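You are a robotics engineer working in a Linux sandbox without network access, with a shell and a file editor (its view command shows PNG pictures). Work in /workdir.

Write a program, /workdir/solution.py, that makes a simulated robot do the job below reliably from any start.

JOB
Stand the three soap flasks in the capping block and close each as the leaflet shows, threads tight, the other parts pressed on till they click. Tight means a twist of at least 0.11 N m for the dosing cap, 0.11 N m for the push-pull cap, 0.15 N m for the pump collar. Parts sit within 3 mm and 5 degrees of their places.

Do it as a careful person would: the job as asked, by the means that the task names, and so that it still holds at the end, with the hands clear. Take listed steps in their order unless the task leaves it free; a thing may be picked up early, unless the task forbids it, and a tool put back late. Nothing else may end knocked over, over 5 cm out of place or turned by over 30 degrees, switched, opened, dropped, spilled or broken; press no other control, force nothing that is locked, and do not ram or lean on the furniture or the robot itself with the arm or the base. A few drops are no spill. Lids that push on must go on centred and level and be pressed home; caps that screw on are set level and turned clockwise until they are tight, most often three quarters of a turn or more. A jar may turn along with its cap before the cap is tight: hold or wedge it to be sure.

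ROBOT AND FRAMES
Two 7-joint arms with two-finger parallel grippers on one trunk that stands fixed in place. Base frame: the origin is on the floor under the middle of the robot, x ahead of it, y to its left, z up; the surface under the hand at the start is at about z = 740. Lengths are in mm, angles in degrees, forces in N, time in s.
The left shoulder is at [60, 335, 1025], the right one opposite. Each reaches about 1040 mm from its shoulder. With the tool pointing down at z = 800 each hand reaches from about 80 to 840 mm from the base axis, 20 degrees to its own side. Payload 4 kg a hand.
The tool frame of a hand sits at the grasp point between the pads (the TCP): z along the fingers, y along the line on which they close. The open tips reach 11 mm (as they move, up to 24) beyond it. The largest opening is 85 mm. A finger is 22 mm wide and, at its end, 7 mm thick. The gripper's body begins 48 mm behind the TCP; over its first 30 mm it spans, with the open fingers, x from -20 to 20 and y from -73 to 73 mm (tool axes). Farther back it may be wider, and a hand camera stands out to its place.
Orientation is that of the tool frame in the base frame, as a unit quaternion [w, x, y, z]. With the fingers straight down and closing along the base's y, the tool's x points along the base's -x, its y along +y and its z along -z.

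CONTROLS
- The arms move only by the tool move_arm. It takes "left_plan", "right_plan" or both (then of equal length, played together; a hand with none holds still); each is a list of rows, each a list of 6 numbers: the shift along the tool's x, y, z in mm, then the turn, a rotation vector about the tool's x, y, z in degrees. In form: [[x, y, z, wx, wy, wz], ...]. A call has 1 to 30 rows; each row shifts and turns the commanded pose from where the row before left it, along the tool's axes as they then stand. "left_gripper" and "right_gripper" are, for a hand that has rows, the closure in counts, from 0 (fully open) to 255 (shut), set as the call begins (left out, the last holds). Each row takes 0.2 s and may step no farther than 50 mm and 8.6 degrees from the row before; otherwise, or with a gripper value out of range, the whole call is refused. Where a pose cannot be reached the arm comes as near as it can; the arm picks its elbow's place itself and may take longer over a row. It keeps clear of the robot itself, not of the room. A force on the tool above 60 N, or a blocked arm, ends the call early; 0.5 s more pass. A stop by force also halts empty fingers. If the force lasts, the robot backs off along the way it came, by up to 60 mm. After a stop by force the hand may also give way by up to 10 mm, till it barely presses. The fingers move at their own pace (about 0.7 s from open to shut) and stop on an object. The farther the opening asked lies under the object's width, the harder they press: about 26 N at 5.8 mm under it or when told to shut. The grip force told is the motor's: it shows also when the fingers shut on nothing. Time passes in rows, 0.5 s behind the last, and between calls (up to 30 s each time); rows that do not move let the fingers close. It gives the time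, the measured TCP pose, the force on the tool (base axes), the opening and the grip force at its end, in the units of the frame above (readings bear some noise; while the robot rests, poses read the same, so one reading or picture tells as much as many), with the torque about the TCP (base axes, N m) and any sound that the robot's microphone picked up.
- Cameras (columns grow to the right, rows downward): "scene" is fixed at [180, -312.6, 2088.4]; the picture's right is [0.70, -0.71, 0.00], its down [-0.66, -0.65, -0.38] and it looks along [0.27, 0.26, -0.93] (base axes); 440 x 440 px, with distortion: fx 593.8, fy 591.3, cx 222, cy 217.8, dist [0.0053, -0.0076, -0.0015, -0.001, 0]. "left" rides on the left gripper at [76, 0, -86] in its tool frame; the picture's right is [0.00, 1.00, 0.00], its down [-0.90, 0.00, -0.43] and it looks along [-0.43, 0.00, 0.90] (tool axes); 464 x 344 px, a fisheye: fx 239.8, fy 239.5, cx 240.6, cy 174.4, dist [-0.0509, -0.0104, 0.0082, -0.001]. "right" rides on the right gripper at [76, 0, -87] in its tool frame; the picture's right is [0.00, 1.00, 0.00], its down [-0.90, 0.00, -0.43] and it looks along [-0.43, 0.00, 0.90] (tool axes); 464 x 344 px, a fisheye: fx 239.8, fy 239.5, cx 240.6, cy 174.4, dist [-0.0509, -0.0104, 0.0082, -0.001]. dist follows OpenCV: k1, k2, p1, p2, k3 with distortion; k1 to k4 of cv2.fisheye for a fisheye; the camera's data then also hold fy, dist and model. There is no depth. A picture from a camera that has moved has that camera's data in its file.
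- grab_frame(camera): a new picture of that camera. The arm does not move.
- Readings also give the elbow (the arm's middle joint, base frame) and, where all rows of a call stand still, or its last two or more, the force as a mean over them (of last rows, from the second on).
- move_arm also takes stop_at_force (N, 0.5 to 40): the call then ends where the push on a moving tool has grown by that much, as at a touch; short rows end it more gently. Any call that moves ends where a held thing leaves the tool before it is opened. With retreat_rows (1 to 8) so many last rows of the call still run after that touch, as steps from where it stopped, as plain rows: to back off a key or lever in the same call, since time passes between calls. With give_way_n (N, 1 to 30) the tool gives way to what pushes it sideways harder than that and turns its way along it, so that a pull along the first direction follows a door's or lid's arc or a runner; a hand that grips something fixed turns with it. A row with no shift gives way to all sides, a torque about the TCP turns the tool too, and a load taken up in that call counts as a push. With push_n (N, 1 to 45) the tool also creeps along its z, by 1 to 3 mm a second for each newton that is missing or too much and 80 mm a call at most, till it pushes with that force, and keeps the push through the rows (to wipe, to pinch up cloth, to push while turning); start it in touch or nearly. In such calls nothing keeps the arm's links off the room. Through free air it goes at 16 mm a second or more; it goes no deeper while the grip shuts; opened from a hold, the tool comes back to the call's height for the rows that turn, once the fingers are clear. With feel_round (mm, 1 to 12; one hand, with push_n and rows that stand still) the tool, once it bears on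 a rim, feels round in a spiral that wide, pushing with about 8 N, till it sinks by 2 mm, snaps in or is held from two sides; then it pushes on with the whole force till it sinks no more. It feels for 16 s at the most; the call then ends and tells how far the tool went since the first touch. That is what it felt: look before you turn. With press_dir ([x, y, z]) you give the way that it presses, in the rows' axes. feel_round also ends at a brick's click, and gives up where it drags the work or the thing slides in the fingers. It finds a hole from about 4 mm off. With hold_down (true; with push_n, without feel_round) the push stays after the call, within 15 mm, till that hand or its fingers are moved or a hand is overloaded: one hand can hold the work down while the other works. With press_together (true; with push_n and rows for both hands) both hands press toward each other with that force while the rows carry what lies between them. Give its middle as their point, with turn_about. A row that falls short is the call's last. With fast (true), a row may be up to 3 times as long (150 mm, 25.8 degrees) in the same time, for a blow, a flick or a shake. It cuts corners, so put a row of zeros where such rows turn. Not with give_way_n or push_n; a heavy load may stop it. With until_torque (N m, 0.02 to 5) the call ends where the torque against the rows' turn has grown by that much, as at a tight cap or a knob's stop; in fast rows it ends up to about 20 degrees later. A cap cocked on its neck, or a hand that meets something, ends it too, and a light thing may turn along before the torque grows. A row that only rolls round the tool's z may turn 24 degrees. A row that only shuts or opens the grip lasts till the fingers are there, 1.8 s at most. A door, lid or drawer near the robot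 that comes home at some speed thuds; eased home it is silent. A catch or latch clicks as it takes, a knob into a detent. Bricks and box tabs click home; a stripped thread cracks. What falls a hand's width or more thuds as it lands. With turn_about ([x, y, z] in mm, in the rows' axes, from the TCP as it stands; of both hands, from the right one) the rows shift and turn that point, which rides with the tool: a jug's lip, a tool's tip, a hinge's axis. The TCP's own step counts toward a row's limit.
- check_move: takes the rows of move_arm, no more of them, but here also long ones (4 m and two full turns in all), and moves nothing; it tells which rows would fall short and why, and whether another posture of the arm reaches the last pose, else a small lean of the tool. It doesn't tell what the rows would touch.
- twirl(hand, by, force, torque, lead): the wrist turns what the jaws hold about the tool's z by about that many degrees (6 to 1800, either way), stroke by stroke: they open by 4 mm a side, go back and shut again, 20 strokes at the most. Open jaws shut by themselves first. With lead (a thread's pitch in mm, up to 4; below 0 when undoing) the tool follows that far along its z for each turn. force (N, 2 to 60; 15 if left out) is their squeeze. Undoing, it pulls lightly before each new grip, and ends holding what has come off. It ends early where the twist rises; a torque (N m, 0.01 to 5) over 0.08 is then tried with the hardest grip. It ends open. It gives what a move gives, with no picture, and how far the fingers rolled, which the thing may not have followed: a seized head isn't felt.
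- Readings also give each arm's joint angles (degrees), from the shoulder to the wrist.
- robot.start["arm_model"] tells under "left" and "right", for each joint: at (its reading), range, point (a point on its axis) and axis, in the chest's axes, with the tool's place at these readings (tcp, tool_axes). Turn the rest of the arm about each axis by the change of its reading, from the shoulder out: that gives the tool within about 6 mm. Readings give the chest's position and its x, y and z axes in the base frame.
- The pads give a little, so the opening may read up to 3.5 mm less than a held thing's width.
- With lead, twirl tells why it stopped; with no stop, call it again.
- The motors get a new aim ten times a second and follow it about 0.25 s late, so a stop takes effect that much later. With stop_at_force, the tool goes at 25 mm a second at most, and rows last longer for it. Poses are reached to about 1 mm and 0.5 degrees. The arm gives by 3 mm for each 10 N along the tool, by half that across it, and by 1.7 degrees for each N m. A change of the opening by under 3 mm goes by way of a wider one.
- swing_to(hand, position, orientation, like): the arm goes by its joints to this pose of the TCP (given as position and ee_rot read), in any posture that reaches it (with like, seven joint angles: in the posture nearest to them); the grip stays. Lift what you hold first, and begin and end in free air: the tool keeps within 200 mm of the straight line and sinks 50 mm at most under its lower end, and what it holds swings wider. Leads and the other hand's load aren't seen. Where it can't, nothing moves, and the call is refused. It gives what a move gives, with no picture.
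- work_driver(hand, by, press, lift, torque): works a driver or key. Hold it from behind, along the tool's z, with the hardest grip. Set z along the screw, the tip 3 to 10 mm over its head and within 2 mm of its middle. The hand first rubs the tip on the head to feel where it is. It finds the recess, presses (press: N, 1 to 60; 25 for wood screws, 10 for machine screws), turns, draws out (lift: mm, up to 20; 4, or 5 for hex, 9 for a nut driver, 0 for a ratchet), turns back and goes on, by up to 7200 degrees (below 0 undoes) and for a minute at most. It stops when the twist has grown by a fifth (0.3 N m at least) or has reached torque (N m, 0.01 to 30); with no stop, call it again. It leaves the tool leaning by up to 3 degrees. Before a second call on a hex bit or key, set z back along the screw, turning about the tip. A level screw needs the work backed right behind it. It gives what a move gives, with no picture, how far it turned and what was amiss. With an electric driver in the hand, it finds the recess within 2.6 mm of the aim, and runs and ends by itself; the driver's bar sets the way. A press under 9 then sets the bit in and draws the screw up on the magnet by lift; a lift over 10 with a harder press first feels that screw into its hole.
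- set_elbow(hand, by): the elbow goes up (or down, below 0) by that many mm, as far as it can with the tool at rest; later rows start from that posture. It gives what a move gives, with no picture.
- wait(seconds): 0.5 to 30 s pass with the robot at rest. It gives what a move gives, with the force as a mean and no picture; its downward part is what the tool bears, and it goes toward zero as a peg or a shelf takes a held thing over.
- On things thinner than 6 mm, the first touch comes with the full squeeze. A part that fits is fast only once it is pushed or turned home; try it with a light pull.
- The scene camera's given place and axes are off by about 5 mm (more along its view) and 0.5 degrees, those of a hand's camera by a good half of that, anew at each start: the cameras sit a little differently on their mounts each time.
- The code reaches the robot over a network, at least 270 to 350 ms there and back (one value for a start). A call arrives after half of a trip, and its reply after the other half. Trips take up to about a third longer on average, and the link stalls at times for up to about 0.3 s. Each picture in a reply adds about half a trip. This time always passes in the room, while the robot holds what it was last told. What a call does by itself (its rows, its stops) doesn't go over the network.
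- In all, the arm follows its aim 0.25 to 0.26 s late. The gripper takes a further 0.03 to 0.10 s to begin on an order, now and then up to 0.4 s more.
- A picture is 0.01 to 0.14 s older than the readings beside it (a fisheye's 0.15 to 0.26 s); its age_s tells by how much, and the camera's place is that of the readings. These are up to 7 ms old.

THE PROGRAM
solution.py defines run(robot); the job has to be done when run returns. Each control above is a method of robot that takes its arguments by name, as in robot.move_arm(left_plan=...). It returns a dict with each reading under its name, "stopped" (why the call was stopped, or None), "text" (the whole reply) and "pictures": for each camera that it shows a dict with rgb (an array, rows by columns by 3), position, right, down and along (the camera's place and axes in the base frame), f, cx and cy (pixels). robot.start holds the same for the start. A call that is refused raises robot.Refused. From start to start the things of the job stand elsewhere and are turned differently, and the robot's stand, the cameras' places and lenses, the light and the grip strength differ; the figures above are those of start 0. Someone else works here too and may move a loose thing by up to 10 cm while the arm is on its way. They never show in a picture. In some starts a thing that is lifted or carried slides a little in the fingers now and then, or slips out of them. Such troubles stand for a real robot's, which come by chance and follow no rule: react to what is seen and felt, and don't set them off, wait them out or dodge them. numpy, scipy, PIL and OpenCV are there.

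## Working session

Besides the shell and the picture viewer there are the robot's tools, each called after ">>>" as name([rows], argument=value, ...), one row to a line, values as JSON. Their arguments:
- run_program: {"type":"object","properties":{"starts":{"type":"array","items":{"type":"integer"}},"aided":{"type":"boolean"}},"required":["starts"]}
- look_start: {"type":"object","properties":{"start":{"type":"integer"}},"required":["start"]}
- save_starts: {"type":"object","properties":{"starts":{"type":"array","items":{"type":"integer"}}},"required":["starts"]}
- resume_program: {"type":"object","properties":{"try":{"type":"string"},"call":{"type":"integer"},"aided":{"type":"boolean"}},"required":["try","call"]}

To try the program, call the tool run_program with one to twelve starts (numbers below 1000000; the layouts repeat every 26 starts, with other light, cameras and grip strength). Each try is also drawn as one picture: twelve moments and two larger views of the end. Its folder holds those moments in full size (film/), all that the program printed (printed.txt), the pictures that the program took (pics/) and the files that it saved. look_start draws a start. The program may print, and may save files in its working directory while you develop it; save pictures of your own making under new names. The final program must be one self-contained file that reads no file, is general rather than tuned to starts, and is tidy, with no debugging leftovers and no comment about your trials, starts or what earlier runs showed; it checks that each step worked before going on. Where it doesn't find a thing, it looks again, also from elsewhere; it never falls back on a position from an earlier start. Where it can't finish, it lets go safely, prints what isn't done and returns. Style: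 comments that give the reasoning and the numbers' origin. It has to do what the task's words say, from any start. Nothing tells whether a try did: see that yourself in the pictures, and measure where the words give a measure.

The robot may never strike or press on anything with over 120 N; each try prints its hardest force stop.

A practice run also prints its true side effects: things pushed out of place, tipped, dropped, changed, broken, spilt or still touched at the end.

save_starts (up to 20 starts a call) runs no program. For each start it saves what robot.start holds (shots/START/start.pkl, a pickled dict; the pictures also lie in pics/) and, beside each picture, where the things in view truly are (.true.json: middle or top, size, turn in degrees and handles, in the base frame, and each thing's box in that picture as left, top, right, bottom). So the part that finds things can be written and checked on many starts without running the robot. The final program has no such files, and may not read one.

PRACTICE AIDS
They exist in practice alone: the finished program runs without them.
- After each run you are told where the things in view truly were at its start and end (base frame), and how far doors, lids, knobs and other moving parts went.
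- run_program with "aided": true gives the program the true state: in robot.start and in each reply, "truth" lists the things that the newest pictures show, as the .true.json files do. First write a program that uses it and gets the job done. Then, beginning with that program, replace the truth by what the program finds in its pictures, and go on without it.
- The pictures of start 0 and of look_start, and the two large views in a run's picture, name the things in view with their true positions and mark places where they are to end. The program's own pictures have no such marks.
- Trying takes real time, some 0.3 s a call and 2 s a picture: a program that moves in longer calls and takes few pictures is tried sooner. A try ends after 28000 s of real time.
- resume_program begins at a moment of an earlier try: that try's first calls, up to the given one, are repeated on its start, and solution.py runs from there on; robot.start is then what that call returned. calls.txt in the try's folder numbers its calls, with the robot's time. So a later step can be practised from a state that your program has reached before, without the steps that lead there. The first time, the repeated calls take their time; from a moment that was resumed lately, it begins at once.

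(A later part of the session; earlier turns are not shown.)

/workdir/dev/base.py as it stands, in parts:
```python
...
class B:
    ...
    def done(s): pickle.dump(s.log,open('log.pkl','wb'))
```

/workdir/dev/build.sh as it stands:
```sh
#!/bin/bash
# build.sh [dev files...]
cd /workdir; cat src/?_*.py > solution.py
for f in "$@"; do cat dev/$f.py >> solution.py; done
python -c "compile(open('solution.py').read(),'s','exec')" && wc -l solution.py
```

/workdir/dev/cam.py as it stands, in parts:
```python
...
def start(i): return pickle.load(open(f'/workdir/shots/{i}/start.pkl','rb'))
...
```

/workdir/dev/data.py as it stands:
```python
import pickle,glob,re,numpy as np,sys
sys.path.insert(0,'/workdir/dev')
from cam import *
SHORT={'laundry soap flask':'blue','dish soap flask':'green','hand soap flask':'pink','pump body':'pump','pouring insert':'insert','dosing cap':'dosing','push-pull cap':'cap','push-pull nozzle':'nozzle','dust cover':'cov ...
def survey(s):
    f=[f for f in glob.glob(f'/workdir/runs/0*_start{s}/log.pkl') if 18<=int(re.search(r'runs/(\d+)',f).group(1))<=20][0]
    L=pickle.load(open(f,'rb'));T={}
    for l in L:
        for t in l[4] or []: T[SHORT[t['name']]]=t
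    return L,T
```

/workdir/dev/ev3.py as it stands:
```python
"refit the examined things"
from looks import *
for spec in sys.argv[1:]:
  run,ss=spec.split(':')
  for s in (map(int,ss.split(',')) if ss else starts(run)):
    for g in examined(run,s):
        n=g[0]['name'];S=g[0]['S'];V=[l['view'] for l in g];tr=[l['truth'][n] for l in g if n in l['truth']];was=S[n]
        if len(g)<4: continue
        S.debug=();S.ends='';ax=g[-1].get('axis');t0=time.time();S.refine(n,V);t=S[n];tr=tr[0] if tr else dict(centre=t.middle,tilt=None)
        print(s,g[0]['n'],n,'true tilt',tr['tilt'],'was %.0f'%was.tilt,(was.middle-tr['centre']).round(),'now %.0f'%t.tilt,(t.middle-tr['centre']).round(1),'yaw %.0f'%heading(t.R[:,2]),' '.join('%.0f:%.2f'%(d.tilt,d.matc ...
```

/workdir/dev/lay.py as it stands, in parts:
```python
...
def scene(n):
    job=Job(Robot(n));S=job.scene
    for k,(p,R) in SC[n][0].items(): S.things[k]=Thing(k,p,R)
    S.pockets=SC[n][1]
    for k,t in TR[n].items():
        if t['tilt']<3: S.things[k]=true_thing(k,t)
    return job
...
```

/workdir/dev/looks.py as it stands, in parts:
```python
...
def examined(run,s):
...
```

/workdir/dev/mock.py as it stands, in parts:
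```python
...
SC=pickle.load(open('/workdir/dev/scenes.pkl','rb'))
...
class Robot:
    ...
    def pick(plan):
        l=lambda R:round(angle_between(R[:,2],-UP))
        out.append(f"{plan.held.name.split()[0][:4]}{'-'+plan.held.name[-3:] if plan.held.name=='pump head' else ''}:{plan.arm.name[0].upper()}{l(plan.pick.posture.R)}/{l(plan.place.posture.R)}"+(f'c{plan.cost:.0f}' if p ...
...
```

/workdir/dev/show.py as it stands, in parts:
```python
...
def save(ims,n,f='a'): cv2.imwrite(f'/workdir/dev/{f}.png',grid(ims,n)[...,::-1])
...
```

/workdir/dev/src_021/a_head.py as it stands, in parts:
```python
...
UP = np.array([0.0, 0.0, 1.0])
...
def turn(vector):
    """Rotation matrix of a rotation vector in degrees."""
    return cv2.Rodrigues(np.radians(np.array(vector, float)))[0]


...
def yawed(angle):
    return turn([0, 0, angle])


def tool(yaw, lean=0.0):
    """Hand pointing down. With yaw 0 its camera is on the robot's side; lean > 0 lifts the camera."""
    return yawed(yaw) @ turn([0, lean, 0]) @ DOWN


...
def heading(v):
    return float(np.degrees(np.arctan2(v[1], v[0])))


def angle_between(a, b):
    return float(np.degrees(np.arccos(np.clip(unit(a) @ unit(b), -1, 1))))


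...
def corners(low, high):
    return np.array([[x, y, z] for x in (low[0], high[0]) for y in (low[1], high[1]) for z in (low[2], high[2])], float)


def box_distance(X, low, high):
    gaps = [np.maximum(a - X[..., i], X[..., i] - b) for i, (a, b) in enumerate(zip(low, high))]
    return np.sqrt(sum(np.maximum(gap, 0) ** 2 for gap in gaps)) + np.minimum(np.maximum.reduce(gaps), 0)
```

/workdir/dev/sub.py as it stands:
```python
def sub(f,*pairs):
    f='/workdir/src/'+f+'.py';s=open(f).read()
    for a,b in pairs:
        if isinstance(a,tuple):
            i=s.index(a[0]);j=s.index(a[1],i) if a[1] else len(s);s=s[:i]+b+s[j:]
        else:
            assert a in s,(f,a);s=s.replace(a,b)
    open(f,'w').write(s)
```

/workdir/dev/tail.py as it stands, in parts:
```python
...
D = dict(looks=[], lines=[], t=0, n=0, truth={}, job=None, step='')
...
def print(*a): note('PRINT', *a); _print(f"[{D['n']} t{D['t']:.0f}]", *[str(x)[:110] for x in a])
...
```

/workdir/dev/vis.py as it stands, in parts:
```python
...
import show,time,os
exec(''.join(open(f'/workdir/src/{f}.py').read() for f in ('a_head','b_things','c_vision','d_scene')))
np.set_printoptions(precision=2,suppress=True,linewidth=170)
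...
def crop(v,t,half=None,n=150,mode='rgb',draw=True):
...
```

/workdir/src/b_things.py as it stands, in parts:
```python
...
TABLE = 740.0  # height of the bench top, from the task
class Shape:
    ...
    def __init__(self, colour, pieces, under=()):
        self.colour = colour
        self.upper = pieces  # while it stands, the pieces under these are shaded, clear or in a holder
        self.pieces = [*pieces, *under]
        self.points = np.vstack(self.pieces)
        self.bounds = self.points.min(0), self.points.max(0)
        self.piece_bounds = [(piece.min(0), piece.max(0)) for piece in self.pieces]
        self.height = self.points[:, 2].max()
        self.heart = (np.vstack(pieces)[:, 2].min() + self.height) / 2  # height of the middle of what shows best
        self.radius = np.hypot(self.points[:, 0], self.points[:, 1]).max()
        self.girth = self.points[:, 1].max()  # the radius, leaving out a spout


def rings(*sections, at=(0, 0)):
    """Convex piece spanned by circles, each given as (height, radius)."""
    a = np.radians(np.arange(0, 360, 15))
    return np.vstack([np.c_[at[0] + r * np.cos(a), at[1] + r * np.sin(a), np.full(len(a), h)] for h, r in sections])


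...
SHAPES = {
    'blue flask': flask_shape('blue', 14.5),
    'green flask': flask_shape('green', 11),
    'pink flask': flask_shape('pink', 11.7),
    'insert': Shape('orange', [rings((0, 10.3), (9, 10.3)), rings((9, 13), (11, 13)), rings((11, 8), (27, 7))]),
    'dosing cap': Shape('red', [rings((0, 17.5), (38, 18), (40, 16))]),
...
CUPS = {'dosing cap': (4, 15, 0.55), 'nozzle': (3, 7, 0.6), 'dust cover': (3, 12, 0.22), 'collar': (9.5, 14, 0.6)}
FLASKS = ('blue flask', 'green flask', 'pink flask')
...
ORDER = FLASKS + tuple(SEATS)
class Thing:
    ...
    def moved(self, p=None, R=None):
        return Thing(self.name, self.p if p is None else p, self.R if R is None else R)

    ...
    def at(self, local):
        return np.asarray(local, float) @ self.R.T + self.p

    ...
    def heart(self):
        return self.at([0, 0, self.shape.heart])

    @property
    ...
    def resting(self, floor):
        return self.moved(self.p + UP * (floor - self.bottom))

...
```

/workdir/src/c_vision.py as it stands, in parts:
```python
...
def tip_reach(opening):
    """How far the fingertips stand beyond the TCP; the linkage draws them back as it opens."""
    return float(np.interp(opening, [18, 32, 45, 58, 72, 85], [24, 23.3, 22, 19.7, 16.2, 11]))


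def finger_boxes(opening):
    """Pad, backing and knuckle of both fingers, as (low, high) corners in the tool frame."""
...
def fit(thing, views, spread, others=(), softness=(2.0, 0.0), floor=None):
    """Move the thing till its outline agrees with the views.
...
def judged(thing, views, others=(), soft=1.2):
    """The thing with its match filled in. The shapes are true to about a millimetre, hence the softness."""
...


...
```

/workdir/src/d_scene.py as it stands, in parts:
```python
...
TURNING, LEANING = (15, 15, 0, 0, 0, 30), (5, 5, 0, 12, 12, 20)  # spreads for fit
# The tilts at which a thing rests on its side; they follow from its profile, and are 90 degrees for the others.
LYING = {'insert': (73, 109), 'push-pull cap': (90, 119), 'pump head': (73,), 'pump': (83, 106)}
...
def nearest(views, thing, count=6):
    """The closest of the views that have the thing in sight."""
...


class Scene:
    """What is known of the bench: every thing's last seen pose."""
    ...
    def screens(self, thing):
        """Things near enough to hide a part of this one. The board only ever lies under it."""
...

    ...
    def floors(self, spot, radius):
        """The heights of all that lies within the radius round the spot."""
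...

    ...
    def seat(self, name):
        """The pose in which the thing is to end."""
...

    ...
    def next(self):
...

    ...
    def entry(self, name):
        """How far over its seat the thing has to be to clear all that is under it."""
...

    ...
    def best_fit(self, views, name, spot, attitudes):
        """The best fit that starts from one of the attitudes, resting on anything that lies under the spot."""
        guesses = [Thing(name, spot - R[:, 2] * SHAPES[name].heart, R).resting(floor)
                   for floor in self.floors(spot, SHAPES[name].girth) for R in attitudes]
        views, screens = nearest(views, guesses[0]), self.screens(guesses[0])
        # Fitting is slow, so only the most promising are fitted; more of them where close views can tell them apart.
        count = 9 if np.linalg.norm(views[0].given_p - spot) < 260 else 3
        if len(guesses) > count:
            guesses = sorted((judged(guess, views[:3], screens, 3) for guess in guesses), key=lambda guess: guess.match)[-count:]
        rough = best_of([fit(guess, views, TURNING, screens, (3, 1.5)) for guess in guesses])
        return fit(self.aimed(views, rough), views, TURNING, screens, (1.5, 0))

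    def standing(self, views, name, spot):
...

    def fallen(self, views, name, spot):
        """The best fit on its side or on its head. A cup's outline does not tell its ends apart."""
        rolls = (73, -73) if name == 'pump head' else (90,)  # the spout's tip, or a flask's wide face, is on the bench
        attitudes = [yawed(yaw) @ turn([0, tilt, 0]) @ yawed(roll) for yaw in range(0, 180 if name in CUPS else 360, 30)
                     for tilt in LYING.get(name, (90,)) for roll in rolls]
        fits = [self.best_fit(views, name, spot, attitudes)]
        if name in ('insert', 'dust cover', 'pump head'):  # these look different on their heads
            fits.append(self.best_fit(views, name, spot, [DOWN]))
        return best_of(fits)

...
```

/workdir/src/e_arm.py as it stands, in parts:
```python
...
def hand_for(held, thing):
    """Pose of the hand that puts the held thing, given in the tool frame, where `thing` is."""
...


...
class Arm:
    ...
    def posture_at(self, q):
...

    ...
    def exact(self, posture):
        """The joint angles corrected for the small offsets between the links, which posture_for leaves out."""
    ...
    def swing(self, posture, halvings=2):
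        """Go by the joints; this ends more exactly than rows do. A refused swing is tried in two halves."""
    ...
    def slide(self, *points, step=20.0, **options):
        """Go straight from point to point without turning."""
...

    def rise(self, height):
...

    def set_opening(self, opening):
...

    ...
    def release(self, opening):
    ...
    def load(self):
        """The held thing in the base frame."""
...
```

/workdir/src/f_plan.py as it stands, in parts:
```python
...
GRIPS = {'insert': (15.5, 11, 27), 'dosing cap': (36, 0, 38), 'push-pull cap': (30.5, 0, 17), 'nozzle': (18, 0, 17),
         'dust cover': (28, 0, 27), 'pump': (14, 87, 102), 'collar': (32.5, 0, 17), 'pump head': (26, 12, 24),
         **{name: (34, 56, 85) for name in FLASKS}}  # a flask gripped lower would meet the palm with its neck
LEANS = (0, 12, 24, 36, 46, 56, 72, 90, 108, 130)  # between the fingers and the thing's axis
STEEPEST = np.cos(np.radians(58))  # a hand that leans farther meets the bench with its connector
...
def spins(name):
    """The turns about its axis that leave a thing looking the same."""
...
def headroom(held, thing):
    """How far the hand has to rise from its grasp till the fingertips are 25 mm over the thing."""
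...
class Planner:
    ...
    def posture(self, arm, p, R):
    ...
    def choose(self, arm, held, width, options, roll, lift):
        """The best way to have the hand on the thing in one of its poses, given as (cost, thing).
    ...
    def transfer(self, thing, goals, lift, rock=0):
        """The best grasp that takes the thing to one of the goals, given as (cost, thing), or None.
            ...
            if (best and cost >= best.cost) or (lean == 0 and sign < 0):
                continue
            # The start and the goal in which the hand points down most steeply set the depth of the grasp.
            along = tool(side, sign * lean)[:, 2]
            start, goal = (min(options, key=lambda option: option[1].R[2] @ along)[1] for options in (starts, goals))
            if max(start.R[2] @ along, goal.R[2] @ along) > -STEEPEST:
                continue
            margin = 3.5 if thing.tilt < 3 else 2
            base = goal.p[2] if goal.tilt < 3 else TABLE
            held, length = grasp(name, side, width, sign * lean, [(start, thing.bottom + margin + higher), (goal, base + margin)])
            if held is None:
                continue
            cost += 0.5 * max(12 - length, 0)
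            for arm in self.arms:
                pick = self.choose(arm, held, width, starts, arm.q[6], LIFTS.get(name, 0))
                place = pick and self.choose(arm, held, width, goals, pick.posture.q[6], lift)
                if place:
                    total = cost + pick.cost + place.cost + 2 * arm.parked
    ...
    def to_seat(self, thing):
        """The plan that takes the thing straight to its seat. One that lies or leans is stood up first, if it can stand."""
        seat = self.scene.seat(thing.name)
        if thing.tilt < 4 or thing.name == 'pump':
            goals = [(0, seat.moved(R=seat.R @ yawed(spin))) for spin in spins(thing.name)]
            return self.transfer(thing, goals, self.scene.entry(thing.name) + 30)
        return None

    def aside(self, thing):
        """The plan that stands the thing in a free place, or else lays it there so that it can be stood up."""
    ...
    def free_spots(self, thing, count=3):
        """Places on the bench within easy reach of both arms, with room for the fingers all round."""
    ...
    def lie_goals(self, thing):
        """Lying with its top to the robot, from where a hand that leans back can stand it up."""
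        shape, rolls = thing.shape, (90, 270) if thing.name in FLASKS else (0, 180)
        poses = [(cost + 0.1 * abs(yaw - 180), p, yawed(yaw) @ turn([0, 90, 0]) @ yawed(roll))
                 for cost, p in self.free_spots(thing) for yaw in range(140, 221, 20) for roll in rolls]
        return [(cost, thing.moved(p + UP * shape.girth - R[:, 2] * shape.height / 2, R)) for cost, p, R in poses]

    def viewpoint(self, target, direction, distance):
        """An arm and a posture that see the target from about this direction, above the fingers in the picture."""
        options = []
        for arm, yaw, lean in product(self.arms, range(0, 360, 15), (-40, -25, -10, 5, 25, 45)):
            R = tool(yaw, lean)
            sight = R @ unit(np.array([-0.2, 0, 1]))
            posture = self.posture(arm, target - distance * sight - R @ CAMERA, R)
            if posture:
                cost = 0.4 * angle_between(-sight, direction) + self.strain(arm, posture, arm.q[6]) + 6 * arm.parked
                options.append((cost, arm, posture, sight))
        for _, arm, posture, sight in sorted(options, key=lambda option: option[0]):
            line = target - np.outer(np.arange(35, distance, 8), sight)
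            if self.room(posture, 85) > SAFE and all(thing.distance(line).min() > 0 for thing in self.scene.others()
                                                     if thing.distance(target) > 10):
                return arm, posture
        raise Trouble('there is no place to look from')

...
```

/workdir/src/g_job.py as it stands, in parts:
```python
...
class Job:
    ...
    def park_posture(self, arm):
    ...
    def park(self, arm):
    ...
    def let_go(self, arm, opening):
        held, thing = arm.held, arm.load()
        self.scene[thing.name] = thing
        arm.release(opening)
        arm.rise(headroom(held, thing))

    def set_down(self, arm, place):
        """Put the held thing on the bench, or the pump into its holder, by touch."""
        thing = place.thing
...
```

```bash
cd /workdir/dev; python ev3.py 025:15 2>&1 | cut -c1-150 | head -14
cat > st1.py <<'E'
"plans for a thing put in a given attitude"
from mock import *
def setup(n):
    job=Job(Robot(n));S=job.scene
    for k,(p,R) in SC[n][0].items(): S.things[k]=Thing(k,p,R)
    S.pockets=SC[n][1]
    for arm in job.arms: arm.q=arm.exact(job.park_posture(arm));arm.parked=True
    return job
def lay(job,name,xy,yaw,tilt,roll=90):
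    R=yawed(yaw)@turn([0,tilt,0])@yawed(roll)
    t=Thing(name,np.r_[xy,760]-R[:,2]*SHAPES[name].height/2,R).resting(TABLE);job.scene[name]=t;return t
def desc(plan):
    if not plan: return '-'
    l=lambda R:round(angle_between(R[:,2],-UP))
    return f"{plan.arm.name[0]}{l(plan.pick.posture.R)}/{l(plan.place.posture.R)}>{plan.place.thing.tilt:.0f}w{plan.width:.0f}c{plan.cost:.0f}"
if __name__=='__main__':
    job=setup(0);P=job.planner
    for name,tilt,roll in [('insert',109,90),('insert',73,90),('insert',180,0),('push-pull cap',119,90),('push-pull cap',90,90),('pump head',73,73),('pump head',180,0),('nozzle',90,90),('collar',90,0),('dosing cap',90,0),('blue flask',90,90),('pump',106,90),('pump',83,90)]:
        if len(sys.argv)>1 and name not in sys.argv[1:]: continue
        xy=P.free_spots(job.scene[name])[0][1][:2];old=job.scene[name];t0=time.time();out=[]
        for yaw in (180,90,0):
            t=lay(job,name,xy,yaw,tilt,roll);out.append(desc(P.to_seat(t) or P.aside(t)))
        print(name,tilt,xy,out,'%.0fs'%(time.time()-t0));job.scene[name]=old
E
python st1.py
```

```text
15 243 nozzle true tilt 0 was 0 [-0. -0.  0.] now 0 [-0.2 -0.3  0. ] yaw -39 0:0.92 90:0.76 -3.3  1s
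15 364 pump head true tilt 73 was 0 [-12.   3.   4.] now 73 [-7.8  0.7  2.5] yaw -90 0:0.46 73:0.63   4s
15 410 pump head true tilt 73 was 0 [-13.   3.   4.] now 73 [-8.3  0.3  2.5] yaw -88 0:0.46 73:0.63   4s
15 451 pump head true tilt 73 was 0 [-13.   3.   4.] now 73 [-8.4 -0.1  2.5] yaw -87 0:0.48 73:0.63   4s
15 497 pump head true tilt 73 was 0 [-12.   1.   4.] now 0 [-10.4  -0.8   4. ] yaw -51 0:0.48 73:0.39   4s
15 538 pump head true tilt 73 was 0 [-12.   1.   4.] now 0 [-10.4  -0.7   4. ] yaw -51 0:0.49 73:0.41   4s
15 583 pump head true tilt 73 was 0 [-8. -2.  4.] now 0 [-8.1 -4.4  4. ] yaw -18 0:0.43 73:0.37   4s
15 622 pump head true tilt 73 was 0 [-8. -2.  4.] now 0 [-8.  -4.4  4. ] yaw -17 0:0.44 73:0.35   4s
insert 109 [480. 180.] ['r19/0>90w16c4', 'l19/0>90w16c8', 'l19/0>90w16c7'] 1s
insert 73 [480. 180.] ['r37/36>0w16c13', 'l37/36>0w16c15', 'l37/36>0w16c14'] 4s
insert 180 [480. 180.] ['-', '-', '-'] 0s
push-pull cap 119 [460. -60.] ['l29/0>90w30c5', 'r29/0>90w30c6', 'r29/0>90w30c8'] 2s
push-pull cap 90 [460. -60.] ['r44/46>0w30c16', 'l44/46>0w30c18', 'r44/46>0w30c18'] 5s
pump head 73 [ 460. -140.] ['-', '-', '-'] 3s
pump head 180 [ 460. -140.] ['-', '-', '-'] 2s
nozzle 90 [460.  20.] ['r34/56>0w18c22', 'l44/46>0w18c20', 'l44/46>0w18c23'] 3s
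collar 90 [ 460. -140.] ['l44/46>0w32c17', 'l44/46>0w32c18', 'r44/46>0w32c16'] 3s
dosing cap 90 [ 460. -140.] ['l44/46>0w36c17', 'l44/46>0w36c18', 'r44/46>0w36c16'] 3s
blue flask 90 [460. 220.] ['r44/46>0w52c25', 'l34/56>0w52c28', 'l34/56>0w52c27'] 1s
pump 106 [460. 220.] ['r16/0>90w14c4', 'l16/0>90w14c8', 'l16/0>90w14c9'] 1s
pump 83 [460. 220.] ['r27/56>0w14c22', 'l27/56>0w14c25', 'l27/56>0w14c24'] 2s
```

```bash
cd /workdir/dev; cat > e.py <<'E'
from sub import sub
sub('d_scene',("'pump head': (73,), 'pump': (83, 106)}","'pump head': (73,), 'pump': (83,)}"))
sub('f_plan',
(('def sides(name):','def headroom('),'''def holds(thing, exact):
    """The ways to grip the thing, as (turn about its axis, width, lower and upper end of the band).

    exact: whether it has to be held squarely enough to go on its seat.
    """
    width, low, high = GRIPS[thing.name]
    if thing.name in FLASKS:
        return (0, width, low, high), (90, 52, low, high)
    if thing.name == 'pump head':  # the spout has to pass between the fingers
        return [(angle + end, width, low, high) for angle in (0, -25, 25, -50, 50) for end in (0, 180)]
    if thing.name == 'insert' and thing.tilt > 100 and not exact:  # its spout is too near the bench, so by the flange
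        return (0, 26, 3, 17),
    return (0, width, low, high),


def grasp(name, hold, lean, rests):
    """The thing in the tool frame, gripped so that the pads cover as much of the band as they can.

    rests: pairs of a pose of the thing and the height that the fingers have to stay over there.
    """
    side, width, low, high = hold
    R, reach = tool(side, lean), UP * tip_reach(width)
    out, height = (axis.ravel() for axis in np.mgrid[-26:26.1, low - 10:high + 12])
    tips = np.outer(out, yawed(side)[:, 0]) + np.outer(height, UP)
    fingers = (np.vstack([corners(*box) for box in finger_boxes(width)]) - reach) @ R.T
    allowed = np.ones(len(tips), bool)
    for thing, floor in rests:
        allowed &= thing.at(tips)[:, 2] + (fingers @ thing.R[2]).min() >= floor
    if low > 10:  # a flange lies under the band
        allowed &= height + (corners((-11, 0, -14), (11, 0, 0)) @ R[2]).min() >= low + 1.5
    if name == 'pump head':
        spout = (np.linspace([10, 0, 19.5], [32, 0, 19.5], 8) - tips[:, None]) @ R + reach
        allowed &= np.min([box_distance(spout, *box).min(1) for box in finger_boxes(width)], 0) > 4
    band = (np.outer(np.arange(low + 0.5, high), UP) - tips[:, None]) @ R
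    covered = (np.abs(band[..., 0]) < 10) & (band[..., 2] < 0) & (band[..., 2] > -36)
    length = covered.sum(1)
    off_middle = np.abs(np.sum(band[..., 0] * covered, 1)) / np.maximum(length, 1)
    score = np.where(allowed & (length >= 4), np.minimum(length, 26) - 0.3 * off_middle + 0.02 * height, 0)
    best = np.argmax(score)
    if score[best] <= 0:
        return None, 0
    return Thing(name, reach - tips[best] @ R, R.T), length[best]


'''),
("        for lean, sign, (side, width), higher in product(LEANS, (1, -1), sides(name), (0, 7)):\n            slant = max(lean, abs(thing.tilt - lean)) if goals[0][1].tilt < 3 else abs(lean - 90)\n",
 "        for lean, sign, hold, higher in product(LEANS, (1, -1), holds(thing, False), (0, 7)):\n            side, width = hold[:2]\n            slant = max(abs(goals[0][1].tilt - lean), abs(thing.tilt - lean))\n"),
("grasp(name, side, width, sign * lean, [","grasp(name, hold, sign * lean, ["),
("grasp(cap.name, 0, width, lean, [","grasp(cap.name, (0, *GRIPS[cap.name]), lean, ["),
("        return self.transfer(thing, stand, 30) or self.transfer(thing, lie, 30)\n",
 "        if thing.tilt > 100 and thing.name in LYING:\n            # The hand cannot turn it all the way, but from 20 degrees off, half of what would topple it, it rights itself.\n"
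 "            stand = [(cost, goal.moved(R=goal.R @ turn([0, off, 0])).resting(TABLE)) for cost, goal in stand for off in (20, -20)]\n"
 "        return self.transfer(thing, stand, 30) or self.transfer(thing, lie, 30)\n"),
)
E
python e.py; python st1.py insert 'push-pull cap'
```

```text
insert 109 [480. 180.] ['r37/52>20w26c18', 'l37/52>20w26c20', 'l19/0>90w26c11'] 3s
insert 73 [480. 180.] ['r37/36>0w16c13', 'l37/36>0w16c15', 'l37/36>0w16c14'] 4s
insert 180 [480. 180.] ['l50/40>90w26c18', 'l50/40>90w26c18', 'l50/40>90w26c18'] 2s
push-pull cap 119 [460. -60.] ['r47/52>20w30c18', 'r49/52>20w30c32', 'r47/52>20w30c30'] 5s
push-pull cap 90 [460. -60.] ['r44/46>0w30c16', 'l44/46>0w30c18', 'r44/46>0w30c18'] 5s
```

```bash
cd /workdir/dev; cat > t3.py <<'E'
from looks import *
ims=[]
for g in examined('025',15):
    if g[0]['n'] not in (364,497,583): continue
    n=g[0]['name'];S=g[0]['S'];V=[l['view'] for l in g];tr=[l['truth'][n] for l in g if n in l['truth']][0]
    c=np.array(tr['centre']);res=[]
    for yaw in range(0,360,30):
        for roll in (73,-73):
            R=yawed(yaw)@turn([0,73,0])@yawed(roll);t=Thing(n,c-R@[9.5,0,12],R).resting(740)
            f=fit(t,V,TURNING,S.screens(t),(3,1.5));res.append((f.match,yaw,roll,f))
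    res.sort(key=lambda r:-r[0]);print(g[0]['n'],c,tr['yaw'],tr['size'] if 'size' in tr else '',[(round(r[0],2),r[1],r[2]) for r in res[:6]],res[0][3].heart,S[n].heart,S.floors(S[n].heart,12.5))
    for v in V: ims.append(crop(v,res[0][3],half=35,n=150))
    for v in V: ims.append(crop(v,res[0][3],half=35,n=150,mode='l',draw=False))
show.save(ims,8)
E
python t3.py
```

```text
364 [ 691. -464.  748.] 41.0 [26.0, 45.0, 24.0] [(0.64, 300, 73), (0.63, 240, 73), (0.63, 270, 73), (0.63, 330, 73), (0.6, 210, 73), (0.54, 270, -73)] [ 683.02 -471.09  752.9 ] [ 678.69 -460.67  760.25] [740.0]
497 [ 700. -462.  748.] 54.0 [26.0, 45.0, 24.0] [(0.65, 270, 73), (0.65, 330, 73), (0.64, 240, 73), (0.64, 300, 73), (0.52, 270, -73), (0.52, 300, -73)] [ 693.3  -471.83  752.9 ] [ 687.88 -460.55  760.25] [740.0]
583 [ 702. -461.  748.] 83.0 [26.0, 45.0, 24.0] [(0.6, 330, 73), (0.6, 0, 73), (0.6, 300, 73), (0.58, 270, 73), (0.53, 240, 73), (0.49, 330, -73)] [ 700.01 -472.94  752.9 ] [ 694.05 -463.44  760.25] [740.0]
```

View /workdir/dev/a.png

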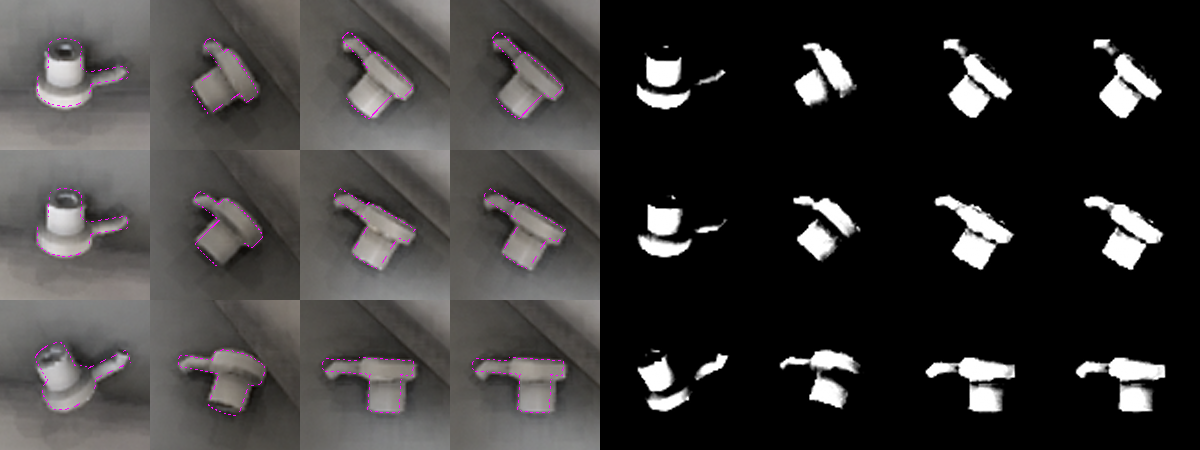

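```bash
cd /workdir/dev; cat > e.py <<'E'
from sub import sub
sub('b_things',
("        self.heart = (np.vstack(pieces)[:, 2].min() + self.height) / 2  # height of the middle of what shows best\n",
 "        self.heart = UP * (np.vstack(pieces)[:, 2].min() + self.height) / 2\n"),
("        return self.at([0, 0, self.shape.heart])\n",
 '        """The middle of what shows best."""\n        return self.at(self.shape.heart if self.tilt < 45 else self.shape.points.mean(0))\n'),
)
sub('d_scene',
("Thing(name, spot - R[:, 2] * SHAPES[name].heart, R).resting(floor)","Thing(name, 2 * spot - Thing(name, spot, R).heart, R).resting(floor)"),
(("# The tilts at which a thing rests","SEEN = "),'''# How a thing rests on its side, as (tilt, turn about its axis); this follows from its profile.
LYING = {'insert': ((109, 0), (73, 0)), 'push-pull cap': ((90, 0), (119, 0)), 'pump': ((83, 0),),
         'pump head': ((73, 73), (73, -73)), **{name: ((90, 90),) for name in FLASKS + tuple(CUPS)}}
'''),
(("        rolls = (73, -73) if name","        fits = ["),'''        yaws = range(0, 180 if name in CUPS else 360, 30)
        attitudes = [yawed(yaw) @ turn([0, tilt, 0]) @ yawed(roll) for yaw in yaws for tilt, roll in LYING[name]]
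'''),
)
sub('f_plan',
(('def holds(thing, exact):','def grasp('),'''def holds(thing):
    """The ways to grip the thing, as (turn about its axis, width, lower and upper end of the band)."""
    width, low, high = GRIPS[thing.name]
    if thing.name in FLASKS:
        return (0, width, low, high), (90, 52, low, high)
    if thing.name == 'pump head' and thing.tilt > 45:  # its spout is in the way at the disc, so by the stem
        return [(side, 14.6, 0, 14) for side in (73, 107, 253, 287)]
    if thing.name == 'pump head':  # the spout has to pass between the fingers
        return [(angle + end, width, low, high) for angle in (0, -25, 25, -50, 50) for end in (0, 180)]
    if thing.name == 'insert' and thing.tilt > 100:  # its spout is too near the bench, so by the flange
        return (0, 26, 3, 17),
    return (0, width, low, high),


'''),
(("        spout = (np.linspace([10, 0, 19.5]","    band = "),'''        # The spout, and the rim of the disc if that is not what is gripped, are 3 mm thick about these lines.
        lines = np.vstack([np.linspace([10, 0, 19.5], [32, 0, 19.5], 8)] + [rings((19.5, 9.5))] * (low == 0))
        lines = (lines - tips[:, None]) @ R + reach
        allowed &= np.min([box_distance(lines, *box).min(1) for box in finger_boxes(width)], 0) > 4
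'''),
("holds(thing, False)","holds(thing)"),
("            base = goal.p[2] if goal.tilt < 3 else TABLE\n",
 "            # On its seat, the pump head stands 13 mm over the collar.\n            base = goal.bottom - 13 * (name == 'pump head' and goal.bottom > TABLE + 50)\n"),
("        if thing.tilt < 4 or thing.name == 'pump':","        if thing.tilt < 4 or thing.name in ('pump', 'pump head'):"),
("One that lies or leans is stood up first, if it can stand.","One that lies or leans is stood up first, if that can be done."),
("        if thing.tilt > 100 and thing.name in LYING:","        if 100 < thing.tilt < 135:"),
(("        shape, rolls = thing.shape, (90, 270)","    def viewpoint("),'''        attitudes = LYING[thing.name] if thing.name == 'pump head' else [(90, LYING[thing.name][0][1] + end) for end in (0, 180)]
        poses = [(cost + 0.1 * abs(yaw - 180), p, yawed(yaw) @ turn([0, tilt, 0]) @ yawed(roll))
                 for cost, p in self.free_spots(thing) for yaw in range(140, 221, 20) for tilt, roll in attitudes]
        return [(cost, thing.moved(p - R[:, 2] * thing.shape.height / 2, R).resting(TABLE)) for cost, p, R in poses]

'''),
)
sub('g_job',
("        arm.release(opening)\n        arm.rise(headroom(held, thing))\n",
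 "        arm.release(opening)\n        if thing.name == 'pump head':  # its disc may overhang the fingers\n            arm.slide(arm.aim[0] - 20 * arm.R[:, 2])\n        arm.rise(headroom(held, thing))\n"),
)
E
python e.py; python st1.py; python ev3.py 025:15,0,5,11,12 2>&1 | cut -c1-150
```

```text
insert 109 [480. 180.] ['r37/52>20w26c18', 'l37/52>20w26c20', 'l19/0>90w26c11'] 4s
insert 73 [480. 180.] ['r37/36>0w16c13', 'l37/36>0w16c15', 'l37/36>0w16c14'] 6s
insert 180 [480. 180.] ['l50/40>90w26c18', 'l50/40>90w26c18', 'l50/40>90w26c18'] 2s
push-pull cap 119 [460. -60.] ['r47/52>20w30c18', 'r49/52>20w30c32', 'r47/52>20w30c30'] 6s
push-pull cap 90 [460. -60.] ['r44/46>0w30c16', 'l44/46>0w30c18', 'r44/46>0w30c18'] 6s
pump head 73 [ 460. -140.] ['l1/1>73w15c11', 'r1/1>73w15c13', 'r1/1>73w15c15'] 27s
pump head 180 [ 460. -140.] ['r50/57>73w15c40', '-', 'r50/57>73w15c40'] 4s
nozzle 90 [460.  20.] ['r34/56>0w18c22', 'l44/46>0w18c20', 'l44/46>0w18c23'] 4s
collar 90 [ 460. -140.] ['l44/46>0w32c17', 'l44/46>0w32c18', 'r44/46>0w32c16'] 6s
dosing cap 90 [ 460. -140.] ['l44/46>0w36c17', 'l44/46>0w36c18', 'r44/46>0w36c16'] 6s
blue flask 90 [460. 220.] ['r44/46>0w52c25', 'l34/56>0w52c28', 'l34/56>0w52c27'] 1s
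pump 106 [460. 220.] ['r16/0>90w14c7', 'l16/0>90w14c12', 'l16/0>90w14c12'] 2s
pump 83 [460. 220.] ['r27/56>0w14c22', 'l27/56>0w14c25', 'l27/56>0w14c24'] 2s
15 243 nozzle true tilt 0 was 0 [-0. -0.  0.] now 0 [-0.2 -0.3  0. ] yaw -39 0:0.92 90:0.76 -3.3  2s
15 364 pump head true tilt 73 was 0 [-12.   3.   4.] now 73 [-7.   0.9  2.5] yaw -87 0:0.46 73:0.54   6s
15 410 pump head true tilt 73 was 0 [-13.   3.   4.] now 73 [-7.8  0.3  2.5] yaw -87 0:0.46 73:0.53   5s
15 451 pump head true tilt 73 was 0 [-13.   3.   4.] now 0 [-10.8   1.1   4. ] yaw -60 0:0.48 73:0.54   6s
15 497 pump head true tilt 73 was 0 [-12.   1.   4.] now 0 [-10.4  -0.8   4. ] yaw -51 0:0.48 73:0.38   6s
15 538 pump head true tilt 73 was 0 [-12.   1.   4.] now 0 [-10.4  -0.7   4. ] yaw -51 0:0.49 73:0.37   6s
15 583 pump head true tilt 73 was 0 [-8. -2.  4.] now 0 [-8.1 -4.4  4. ] yaw -18 0:0.43 73:0.36   6s
15 622 pump head true tilt 73 was 0 [-8. -2.  4.] now 73 [-7.1 -6.4  2.5] yaw -48 0:0.44 73:0.59   6s
0 25 green flask true tilt 0 was 0 [-0.  1.  0.] now 0 [0.1 0.7 0. ] yaw 0 0:0.69 90:0.07   4s
0 240 nozzle true tilt 0 was 0 [-0.  1.  0.] now 0 [-0.2  0.7  0. ] yaw -87 0:0.93 90:0.82 -2.1  1s
0 282 nozzle true tilt 180 was 0 [1. 1. 0.] now 180 [0.1 0.5 0. ] yaw 123 0:0.93 90:0.86 3.6  1s
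0 309 nozzle true tilt 89 was 90 [-3. -3.  1.] now 90 [-0.4  0.3  1.2] yaw 139 0:0.81 90:0.93 -0.6  2s
0 336 nozzle true tilt 0 was 0 [0. 1. 0.] now 0 [0.6 0.2 0. ] yaw -57 0:0.86 90:0.79 -3.3  2s
0 389 dust cover true tilt 0 was 0 [-0.  1.  1.] now 0 [-0.3  1.1  0.5] yaw -59 0:0.68 180:0.67 -0.1  3s
0 463 collar true tilt 0 was 0 [2. 0. 0.] now 0 [0.7 0.  0. ] yaw -61 0:0.85 90:0.26 -4.1  2s
5 25 dosing cap true tilt 0 was 0 [-1. -1. -0.] now 0 [-0.4 -0.6 -0.5] yaw 2 0:0.90 90:0.47 14:0.54 -4.5  3s
5 127 dosing cap true tilt 0 was 0 [-2. -2. -0.] now 0 [-1.  -0.6 -0.5] yaw 4 0:0.89 90:0.46 13:0.54 -4.8  3s
5 266 dust cover true tilt 0 was 0 [-1.  1.  1.] now 0 [-0.8  0.2  0.5] yaw 4 0:0.76 180:0.80 -1.4  3s
11 25 pump head true tilt 0 was 0 [ 7. -5. -0.] now 0 [ 6.8 -4.5  0. ] yaw -34 0:0.81 73:0.28 20:0.42   7s
11 39 dust cover true tilt 0 was 180 [-1.  0.  0.] now 0 [-1.   0.2  0.5] yaw -57 0:0.77 180:0.83 -3.6  3s
11 347 collar true tilt 0 was 0 [ 2. -1.  0.] now 0 [-0.3 -0.8  0. ] yaw -28 0:0.76 90:0.31 -4.4  2s
12 306 dust cover true tilt 0 was 0 [-2.  3.  1.] now 0 [-0.9  1.5  0.5] yaw 47 0:0.68 180:0.68 -2.4  3s
```

```bash
cd /workdir/dev; cat > t3.py <<'E'
from looks import *
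for g in examined('025',15):
    if g[0]['n'] not in (364,497,583): continue
    n=g[0]['name'];S=g[0]['S'];V=[l['view'] for l in g];tr=[l['truth'][n] for l in g if n in l['truth']][0]
    up=S.standing(V,n,S[n].heart);spot=up.heart;res=[]
    for yaw in range(0,360,30):
        for roll in (73,-73):
            R=yawed(yaw)@turn([0,73,0])@yawed(roll);t=Thing(n,2*spot-Thing(n,spot,R).heart,R).resting(740)
            j=judged(t,nearest(V,t)[:3],S.screens(t),3).match
            f=fit(t,V,TURNING,S.screens(t),(3,1.5));f2=fit(t,V,TURNING,S.screens(t),(5,3,1.5));res.append((f.match,yaw,roll,j,f2.match,f))
    res.sort(key=lambda r:-r[3]);print(g[0]['n'],spot,max(res)[-1].heart,' '.join('%d/%d:%.2f>%.2f,%.2f'%(r[1],r[2],r[3],r[0],r[4]) for r in res[:14]))
E
python t3.py
```

```text
364 [ 680.47 -462.14  760.25] [ 688.   -467.9   750.28] 30/73:0.56>0.35,0.35 60/73:0.54>0.37,0.35 180/-73:0.51>0.35,0.35 150/-73:0.49>0.34,0.36 240/-73:0.45>0.52,0.53 120/73:0.45>0.35,0.35 90/73:0.43>0.20,0.20 0/73:0.43>0.36,0.37 120/-73:0.41>0.35,0.34 210/-73:0.40>0.26,0.27 90/-73:0.39>0.37,0.38 180/73:0.38>0.37,0.34 330/-73:0.38>0.38,0.46 150/73:0.37>0.35,0.34
497 [ 689.59 -462.76  760.25] [ 697.4  -467.54  750.28] 60/73:0.55>0.37,0.37 150/-73:0.50>0.39,0.40 180/-73:0.50>0.38,0.38 30/73:0.48>0.35,0.36 90/73:0.46>0.38,0.36 120/-73:0.45>0.38,0.37 120/73:0.45>0.35,0.36 240/-73:0.44>0.35,0.52 210/-73:0.44>0.34,0.38 210/73:0.42>0.29,0.29 270/-73:0.40>0.53,0.52 0/73:0.40>0.35,0.36 60/-73:0.39>0.40,0.38 180/73:0.38>0.37,0.38
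583 [ 693.92 -465.43  760.25] [ 701.69 -467.08  750.28] 180/-73:0.51>0.37,0.36 60/73:0.49>0.32,0.34 90/73:0.46>0.34,0.35 210/-73:0.43>0.34,0.36 150/-73:0.41>0.36,0.36 60/-73:0.38>0.32,0.34 150/73:0.37>0.35,0.35 120/73:0.37>0.34,0.34 90/-73:0.35>0.35,0.34 240/-73:0.35>0.28,0.29 30/-73:0.34>0.30,0.36 30/73:0.33>0.30,0.31 120/-73:0.33>0.35,0.35 240/73:0.31>0.40,0.30
```

```bash
cd /workdir/dev; cat > e.py <<'E'
from sub import sub
sub('d_scene',
(("        # Fitting is slow, so only","        rough = best_of"),'''        # Fitting is slow, so distant views, which cannot tell much anyway, get only the most promising guesses.
        if len(guesses) > 3 and np.linalg.norm(views[0].given_p - spot) > 260:
            guesses = sorted((judged(guess, views[:3], screens, 3) for guess in guesses), key=lambda guess: guess.match)[-3:]
'''))
E
python e.py; python ev3.py 025:15 2>&1 | cut -c1-150
cat > t4.py <<'E'
from st1 import *
job=setup(0);P=job.planner;S=job.scene
for n in ORDER[:-1]: S.things[n]=S.seat(n);S.mounted.append(n)
t=lay(job,'pump head',[460,-100],180,73,73)
seat=S.seat('pump head')
for hold in holds(t):
  for lean in (36,46,56,-36,-46,-56):
    held,length=grasp('pump head',hold,lean,[(t,t.bottom+2),(seat,seat.bottom-13+2)])
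    Rs=hand_for(Thing('pump head',[0,0,0],tool(hold[0],lean).T),t)[1]
    print(hold[0],lean,'pick lean %.0f roll %.2f'%(angle_between(Rs[:,2],-UP),Rs[2,1]),held and (held.p,length),held and [(bool(P.choose(a,held,14.6,[(0,t)],0,0)),bool(P.choose(a,held,14.6,[(0,seat)],0,40))) for a in job.arms])
E
python t4.py
```

```text
15 243 nozzle true tilt 0 was 0 [-0. -0.  0.] now 0 [-0.2 -0.3  0. ] yaw -39 0:0.92 90:0.76 -3.3  2s
15 364 pump head true tilt 73 was 0 [-12.   3.   4.] now 73 [-7.8  0.7  2.5] yaw -90 0:0.46 73:0.64   11s
15 410 pump head true tilt 73 was 0 [-13.   3.   4.] now 73 [-8.5  0.2  2.5] yaw -88 0:0.46 73:0.65   10s
15 451 pump head true tilt 73 was 0 [-13.   3.   4.] now 73 [-8.3 -0.1  2.5] yaw -87 0:0.48 73:0.63   11s
15 497 pump head true tilt 73 was 0 [-12.   1.   4.] now 73 [-8.3 -2.2  2.5] yaw -77 0:0.48 73:0.64   10s
15 538 pump head true tilt 73 was 0 [-12.   1.   4.] now 73 [-8.3 -2.3  2.5] yaw -77 0:0.49 73:0.65   10s
15 583 pump head true tilt 73 was 0 [-8. -2.  4.] now 73 [-7.1 -5.9  2.5] yaw -49 0:0.43 73:0.60   11s
15 622 pump head true tilt 73 was 0 [-8. -2.  4.] now 73 [-7.1 -6.4  2.5] yaw -48 0:0.44 73:0.60   11s
73 36 pick lean 45 roll 0.53 None None
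73 46 pick lean 39 roll 0.53 None None
73 56 pick lean 35 roll 0.53 None None
73 -36 pick lean 103 roll 0.53 None None
73 -46 pick lean 112 roll 0.53 None None
73 -56 pick lean 120 roll 0.53 None None
107 36 pick lean 37 roll 0.00 None None
107 46 pick lean 27 roll 0.00 None None
107 56 pick lean 17 roll 0.00 None None
107 -36 pick lean 109 roll 0.00 None None
107 -46 pick lean 119 roll 0.00 None None
107 -56 pick lean 129 roll 0.00 None None
253 36 pick lean 103 roll -0.53 None None
253 46 pick lean 112 roll -0.53 None None
253 56 pick lean 120 roll -0.53 None None
253 -36 pick lean 45 roll -0.53 None None
253 -46 pick lean 39 roll -0.53 None None
253 -56 pick lean 35 roll -0.53 None None
287 36 pick lean 109 roll -0.00 None None
287 46 pick lean 119 roll -0.00 None None
287 56 pick lean 129 roll -0.00 None None
287 -36 pick lean 37 roll -0.00 None None
287 -46 pick lean 27 roll -0.00 None None
287 -56 pick lean 17 roll -0.00 None None
```

```bash
cd /workdir/dev; cat > e.py <<'E'
from sub import sub
sub('f_plan',
("STEEPEST = np.cos(np.radians(58))  # a hand that leans farther meets the bench with its connector\n",""),
("def holds(thing):",'''def too_flat(fingers, thing):
    """Whether a hand with its fingers this way leans too far: beyond 58 degrees, its connector meets the bench."""
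    return -fingers[2] < np.cos(np.radians(58 if thing.p[2] < TABLE + 100 else 75))


def holds(thing):'''),
("            if R[2, 2] > -STEEPEST or abs(R[2, 1]) > 0.28:","            if too_flat(R[:, 2], thing) or abs(R[2, 1]) > 0.28:"),
("            if max(start.R[2] @ along, goal.R[2] @ along) > -STEEPEST:","            if too_flat(start.R @ along, start) or too_flat(goal.R @ along, goal):"),
("            goals = [(0, seat.moved(R=seat.R @ yawed(spin))) for spin in spins(thing.name)]\n",
 "            goals = [(0, seat.moved(R=seat.R @ yawed(spin))) for spin in spins(thing.name)]\n"
 "            if thing.name == 'pump head' and thing.tilt > 4:  # it may go on askew and be turned there\n"
 "                goals = [(0.05 * abs(spin), seat.moved(R=seat.R @ yawed(spin))) for spin in range(-180, 180, 20)]\n"),
)
E
python e.py; cat > t4.py <<'E'
from st1 import *
job=setup(0);P=job.planner;S=job.scene
for n in ORDER[:-1]: S.things[n]=S.seat(n);S.mounted.append(n)
for xy in ([460,-100],[600,350]):
 for roll in (73,-73):
  for yaw in (180,90,0):
    t0=time.time();t=lay(job,'pump head',xy,yaw,73,roll);p=P.to_seat(t) or P.aside(t)
    print(xy,roll,yaw,desc(p),p and (round(heading(p.place.thing.R[:,0])),p.held.p),'%.0fs'%(time.time()-t0))
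E
python t4.py
```

```text
[460, -100] 73 180 r1/72>0w15c33 (180, array([-1.3, -0. , 23.4])) 2s
[460, -100] 73 90 r1/72>0w15c34 (180, array([-1.3, -0. , 23.4])) 2s
[460, -100] 73 0 r1/72>0w15c37 (180, array([-1.3, -0. , 23.4])) 2s
[460, -100] -73 180 l1/72>0w15c40 (-100, array([-1.3, -0. , 23.4])) 3s
[460, -100] -73 90 r1/72>0w15c40 (-100, array([-1.3, -0. , 23.4])) 3s
[460, -100] -73 0 r1/72>0w15c40 (-100, array([ 1.3, -0. , 23.4])) 3s
[600, 350] 73 180 l1/72>0w15c40 (120, array([ 1.3, -0. , 23.4])) 2s
[600, 350] 73 90 l1/72>0w15c38 (120, array([ 1.3, -0. , 23.4])) 3s
[600, 350] 73 0 l1/72>0w15c39 (120, array([-1.3, -0. , 23.4])) 2s
[600, 350] -73 180 l1/72>0w15c43 (-60, array([ 1.3, -0. , 23.4])) 3s
[600, 350] -73 90 l1/72>0w15c41 (-100, array([ 1.3, -0. , 23.4])) 3s
[600, 350] -73 0 l1/72>0w15c40 (-100, array([-1.3, -0. , 23.4])) 3s
```

```bash
cd /workdir/dev; cat > x5.py <<'E'


# ======== experiment: only some steps, with drops
PINK = ['pink flask', 'pump', 'collar', 'pump head']
CASES = {493.5: (PINK, ['pump head']), 538.5: (PINK, ['pump head']), 432.4: (PINK, ['pump head']), 415.9: (PINK, ['askew']),
         438.5: (['blue flask', 'insert'], ['insert']), 508.3: (['green flask', 'push-pull cap'], ['push-pull cap'] * 2)}
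_set_on = Job.set_on
def _drop(job, arm, seat):
    if seat.name == 'pump head' and 'askew' in D['todo']:
        D['todo'].remove('askew'); seat = seat.moved(R=seat.R @ yawed(100))
    if seat.name in D['todo']:
        D['todo'].remove(seat.name)
        p, R = hand_for(arm.held, seat); goal = job.reach(arm, p + UP * (job.scene.entry(seat.name) + 30), R)
        job.park(job.arms[arm is job.arms[0]])
        route = job.planner.route(arm, goal); u = np.random.default_rng(int(arm.p[0]) + D['n']).uniform(.2, .9)
        arm.swing(arm.posture_at(arm.q + u * (arm.exact(route[0]) - arm.q)))
        print('DROP', seat.name, arm.load().p)
        held, arm.held = arm.held, None; arm.set_opening(arm.opening + 8); arm.held = held; arm.set_opening(0)
    return _set_on(job, arm, seat)
Job.set_on = _drop
Scene.next = property(lambda S: next((n for n in D['steps'] if n not in S.mounted), None))
_do0, _mount0 = Job.do, Job.mount
def _do(job):
    x = job.arms[0].robot.start['left_position'][0]
    steps, todo = CASES[min(CASES, key=lambda k: abs(k - x))]; D['steps'], D['todo'] = steps, list(todo)
    _do0(job)
Job.do = _do
Job.mount = lambda job, name: name in D['steps'] and _mount0(job, name)
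E
./build.sh tail x5
```

```text
2051 solution.py
```

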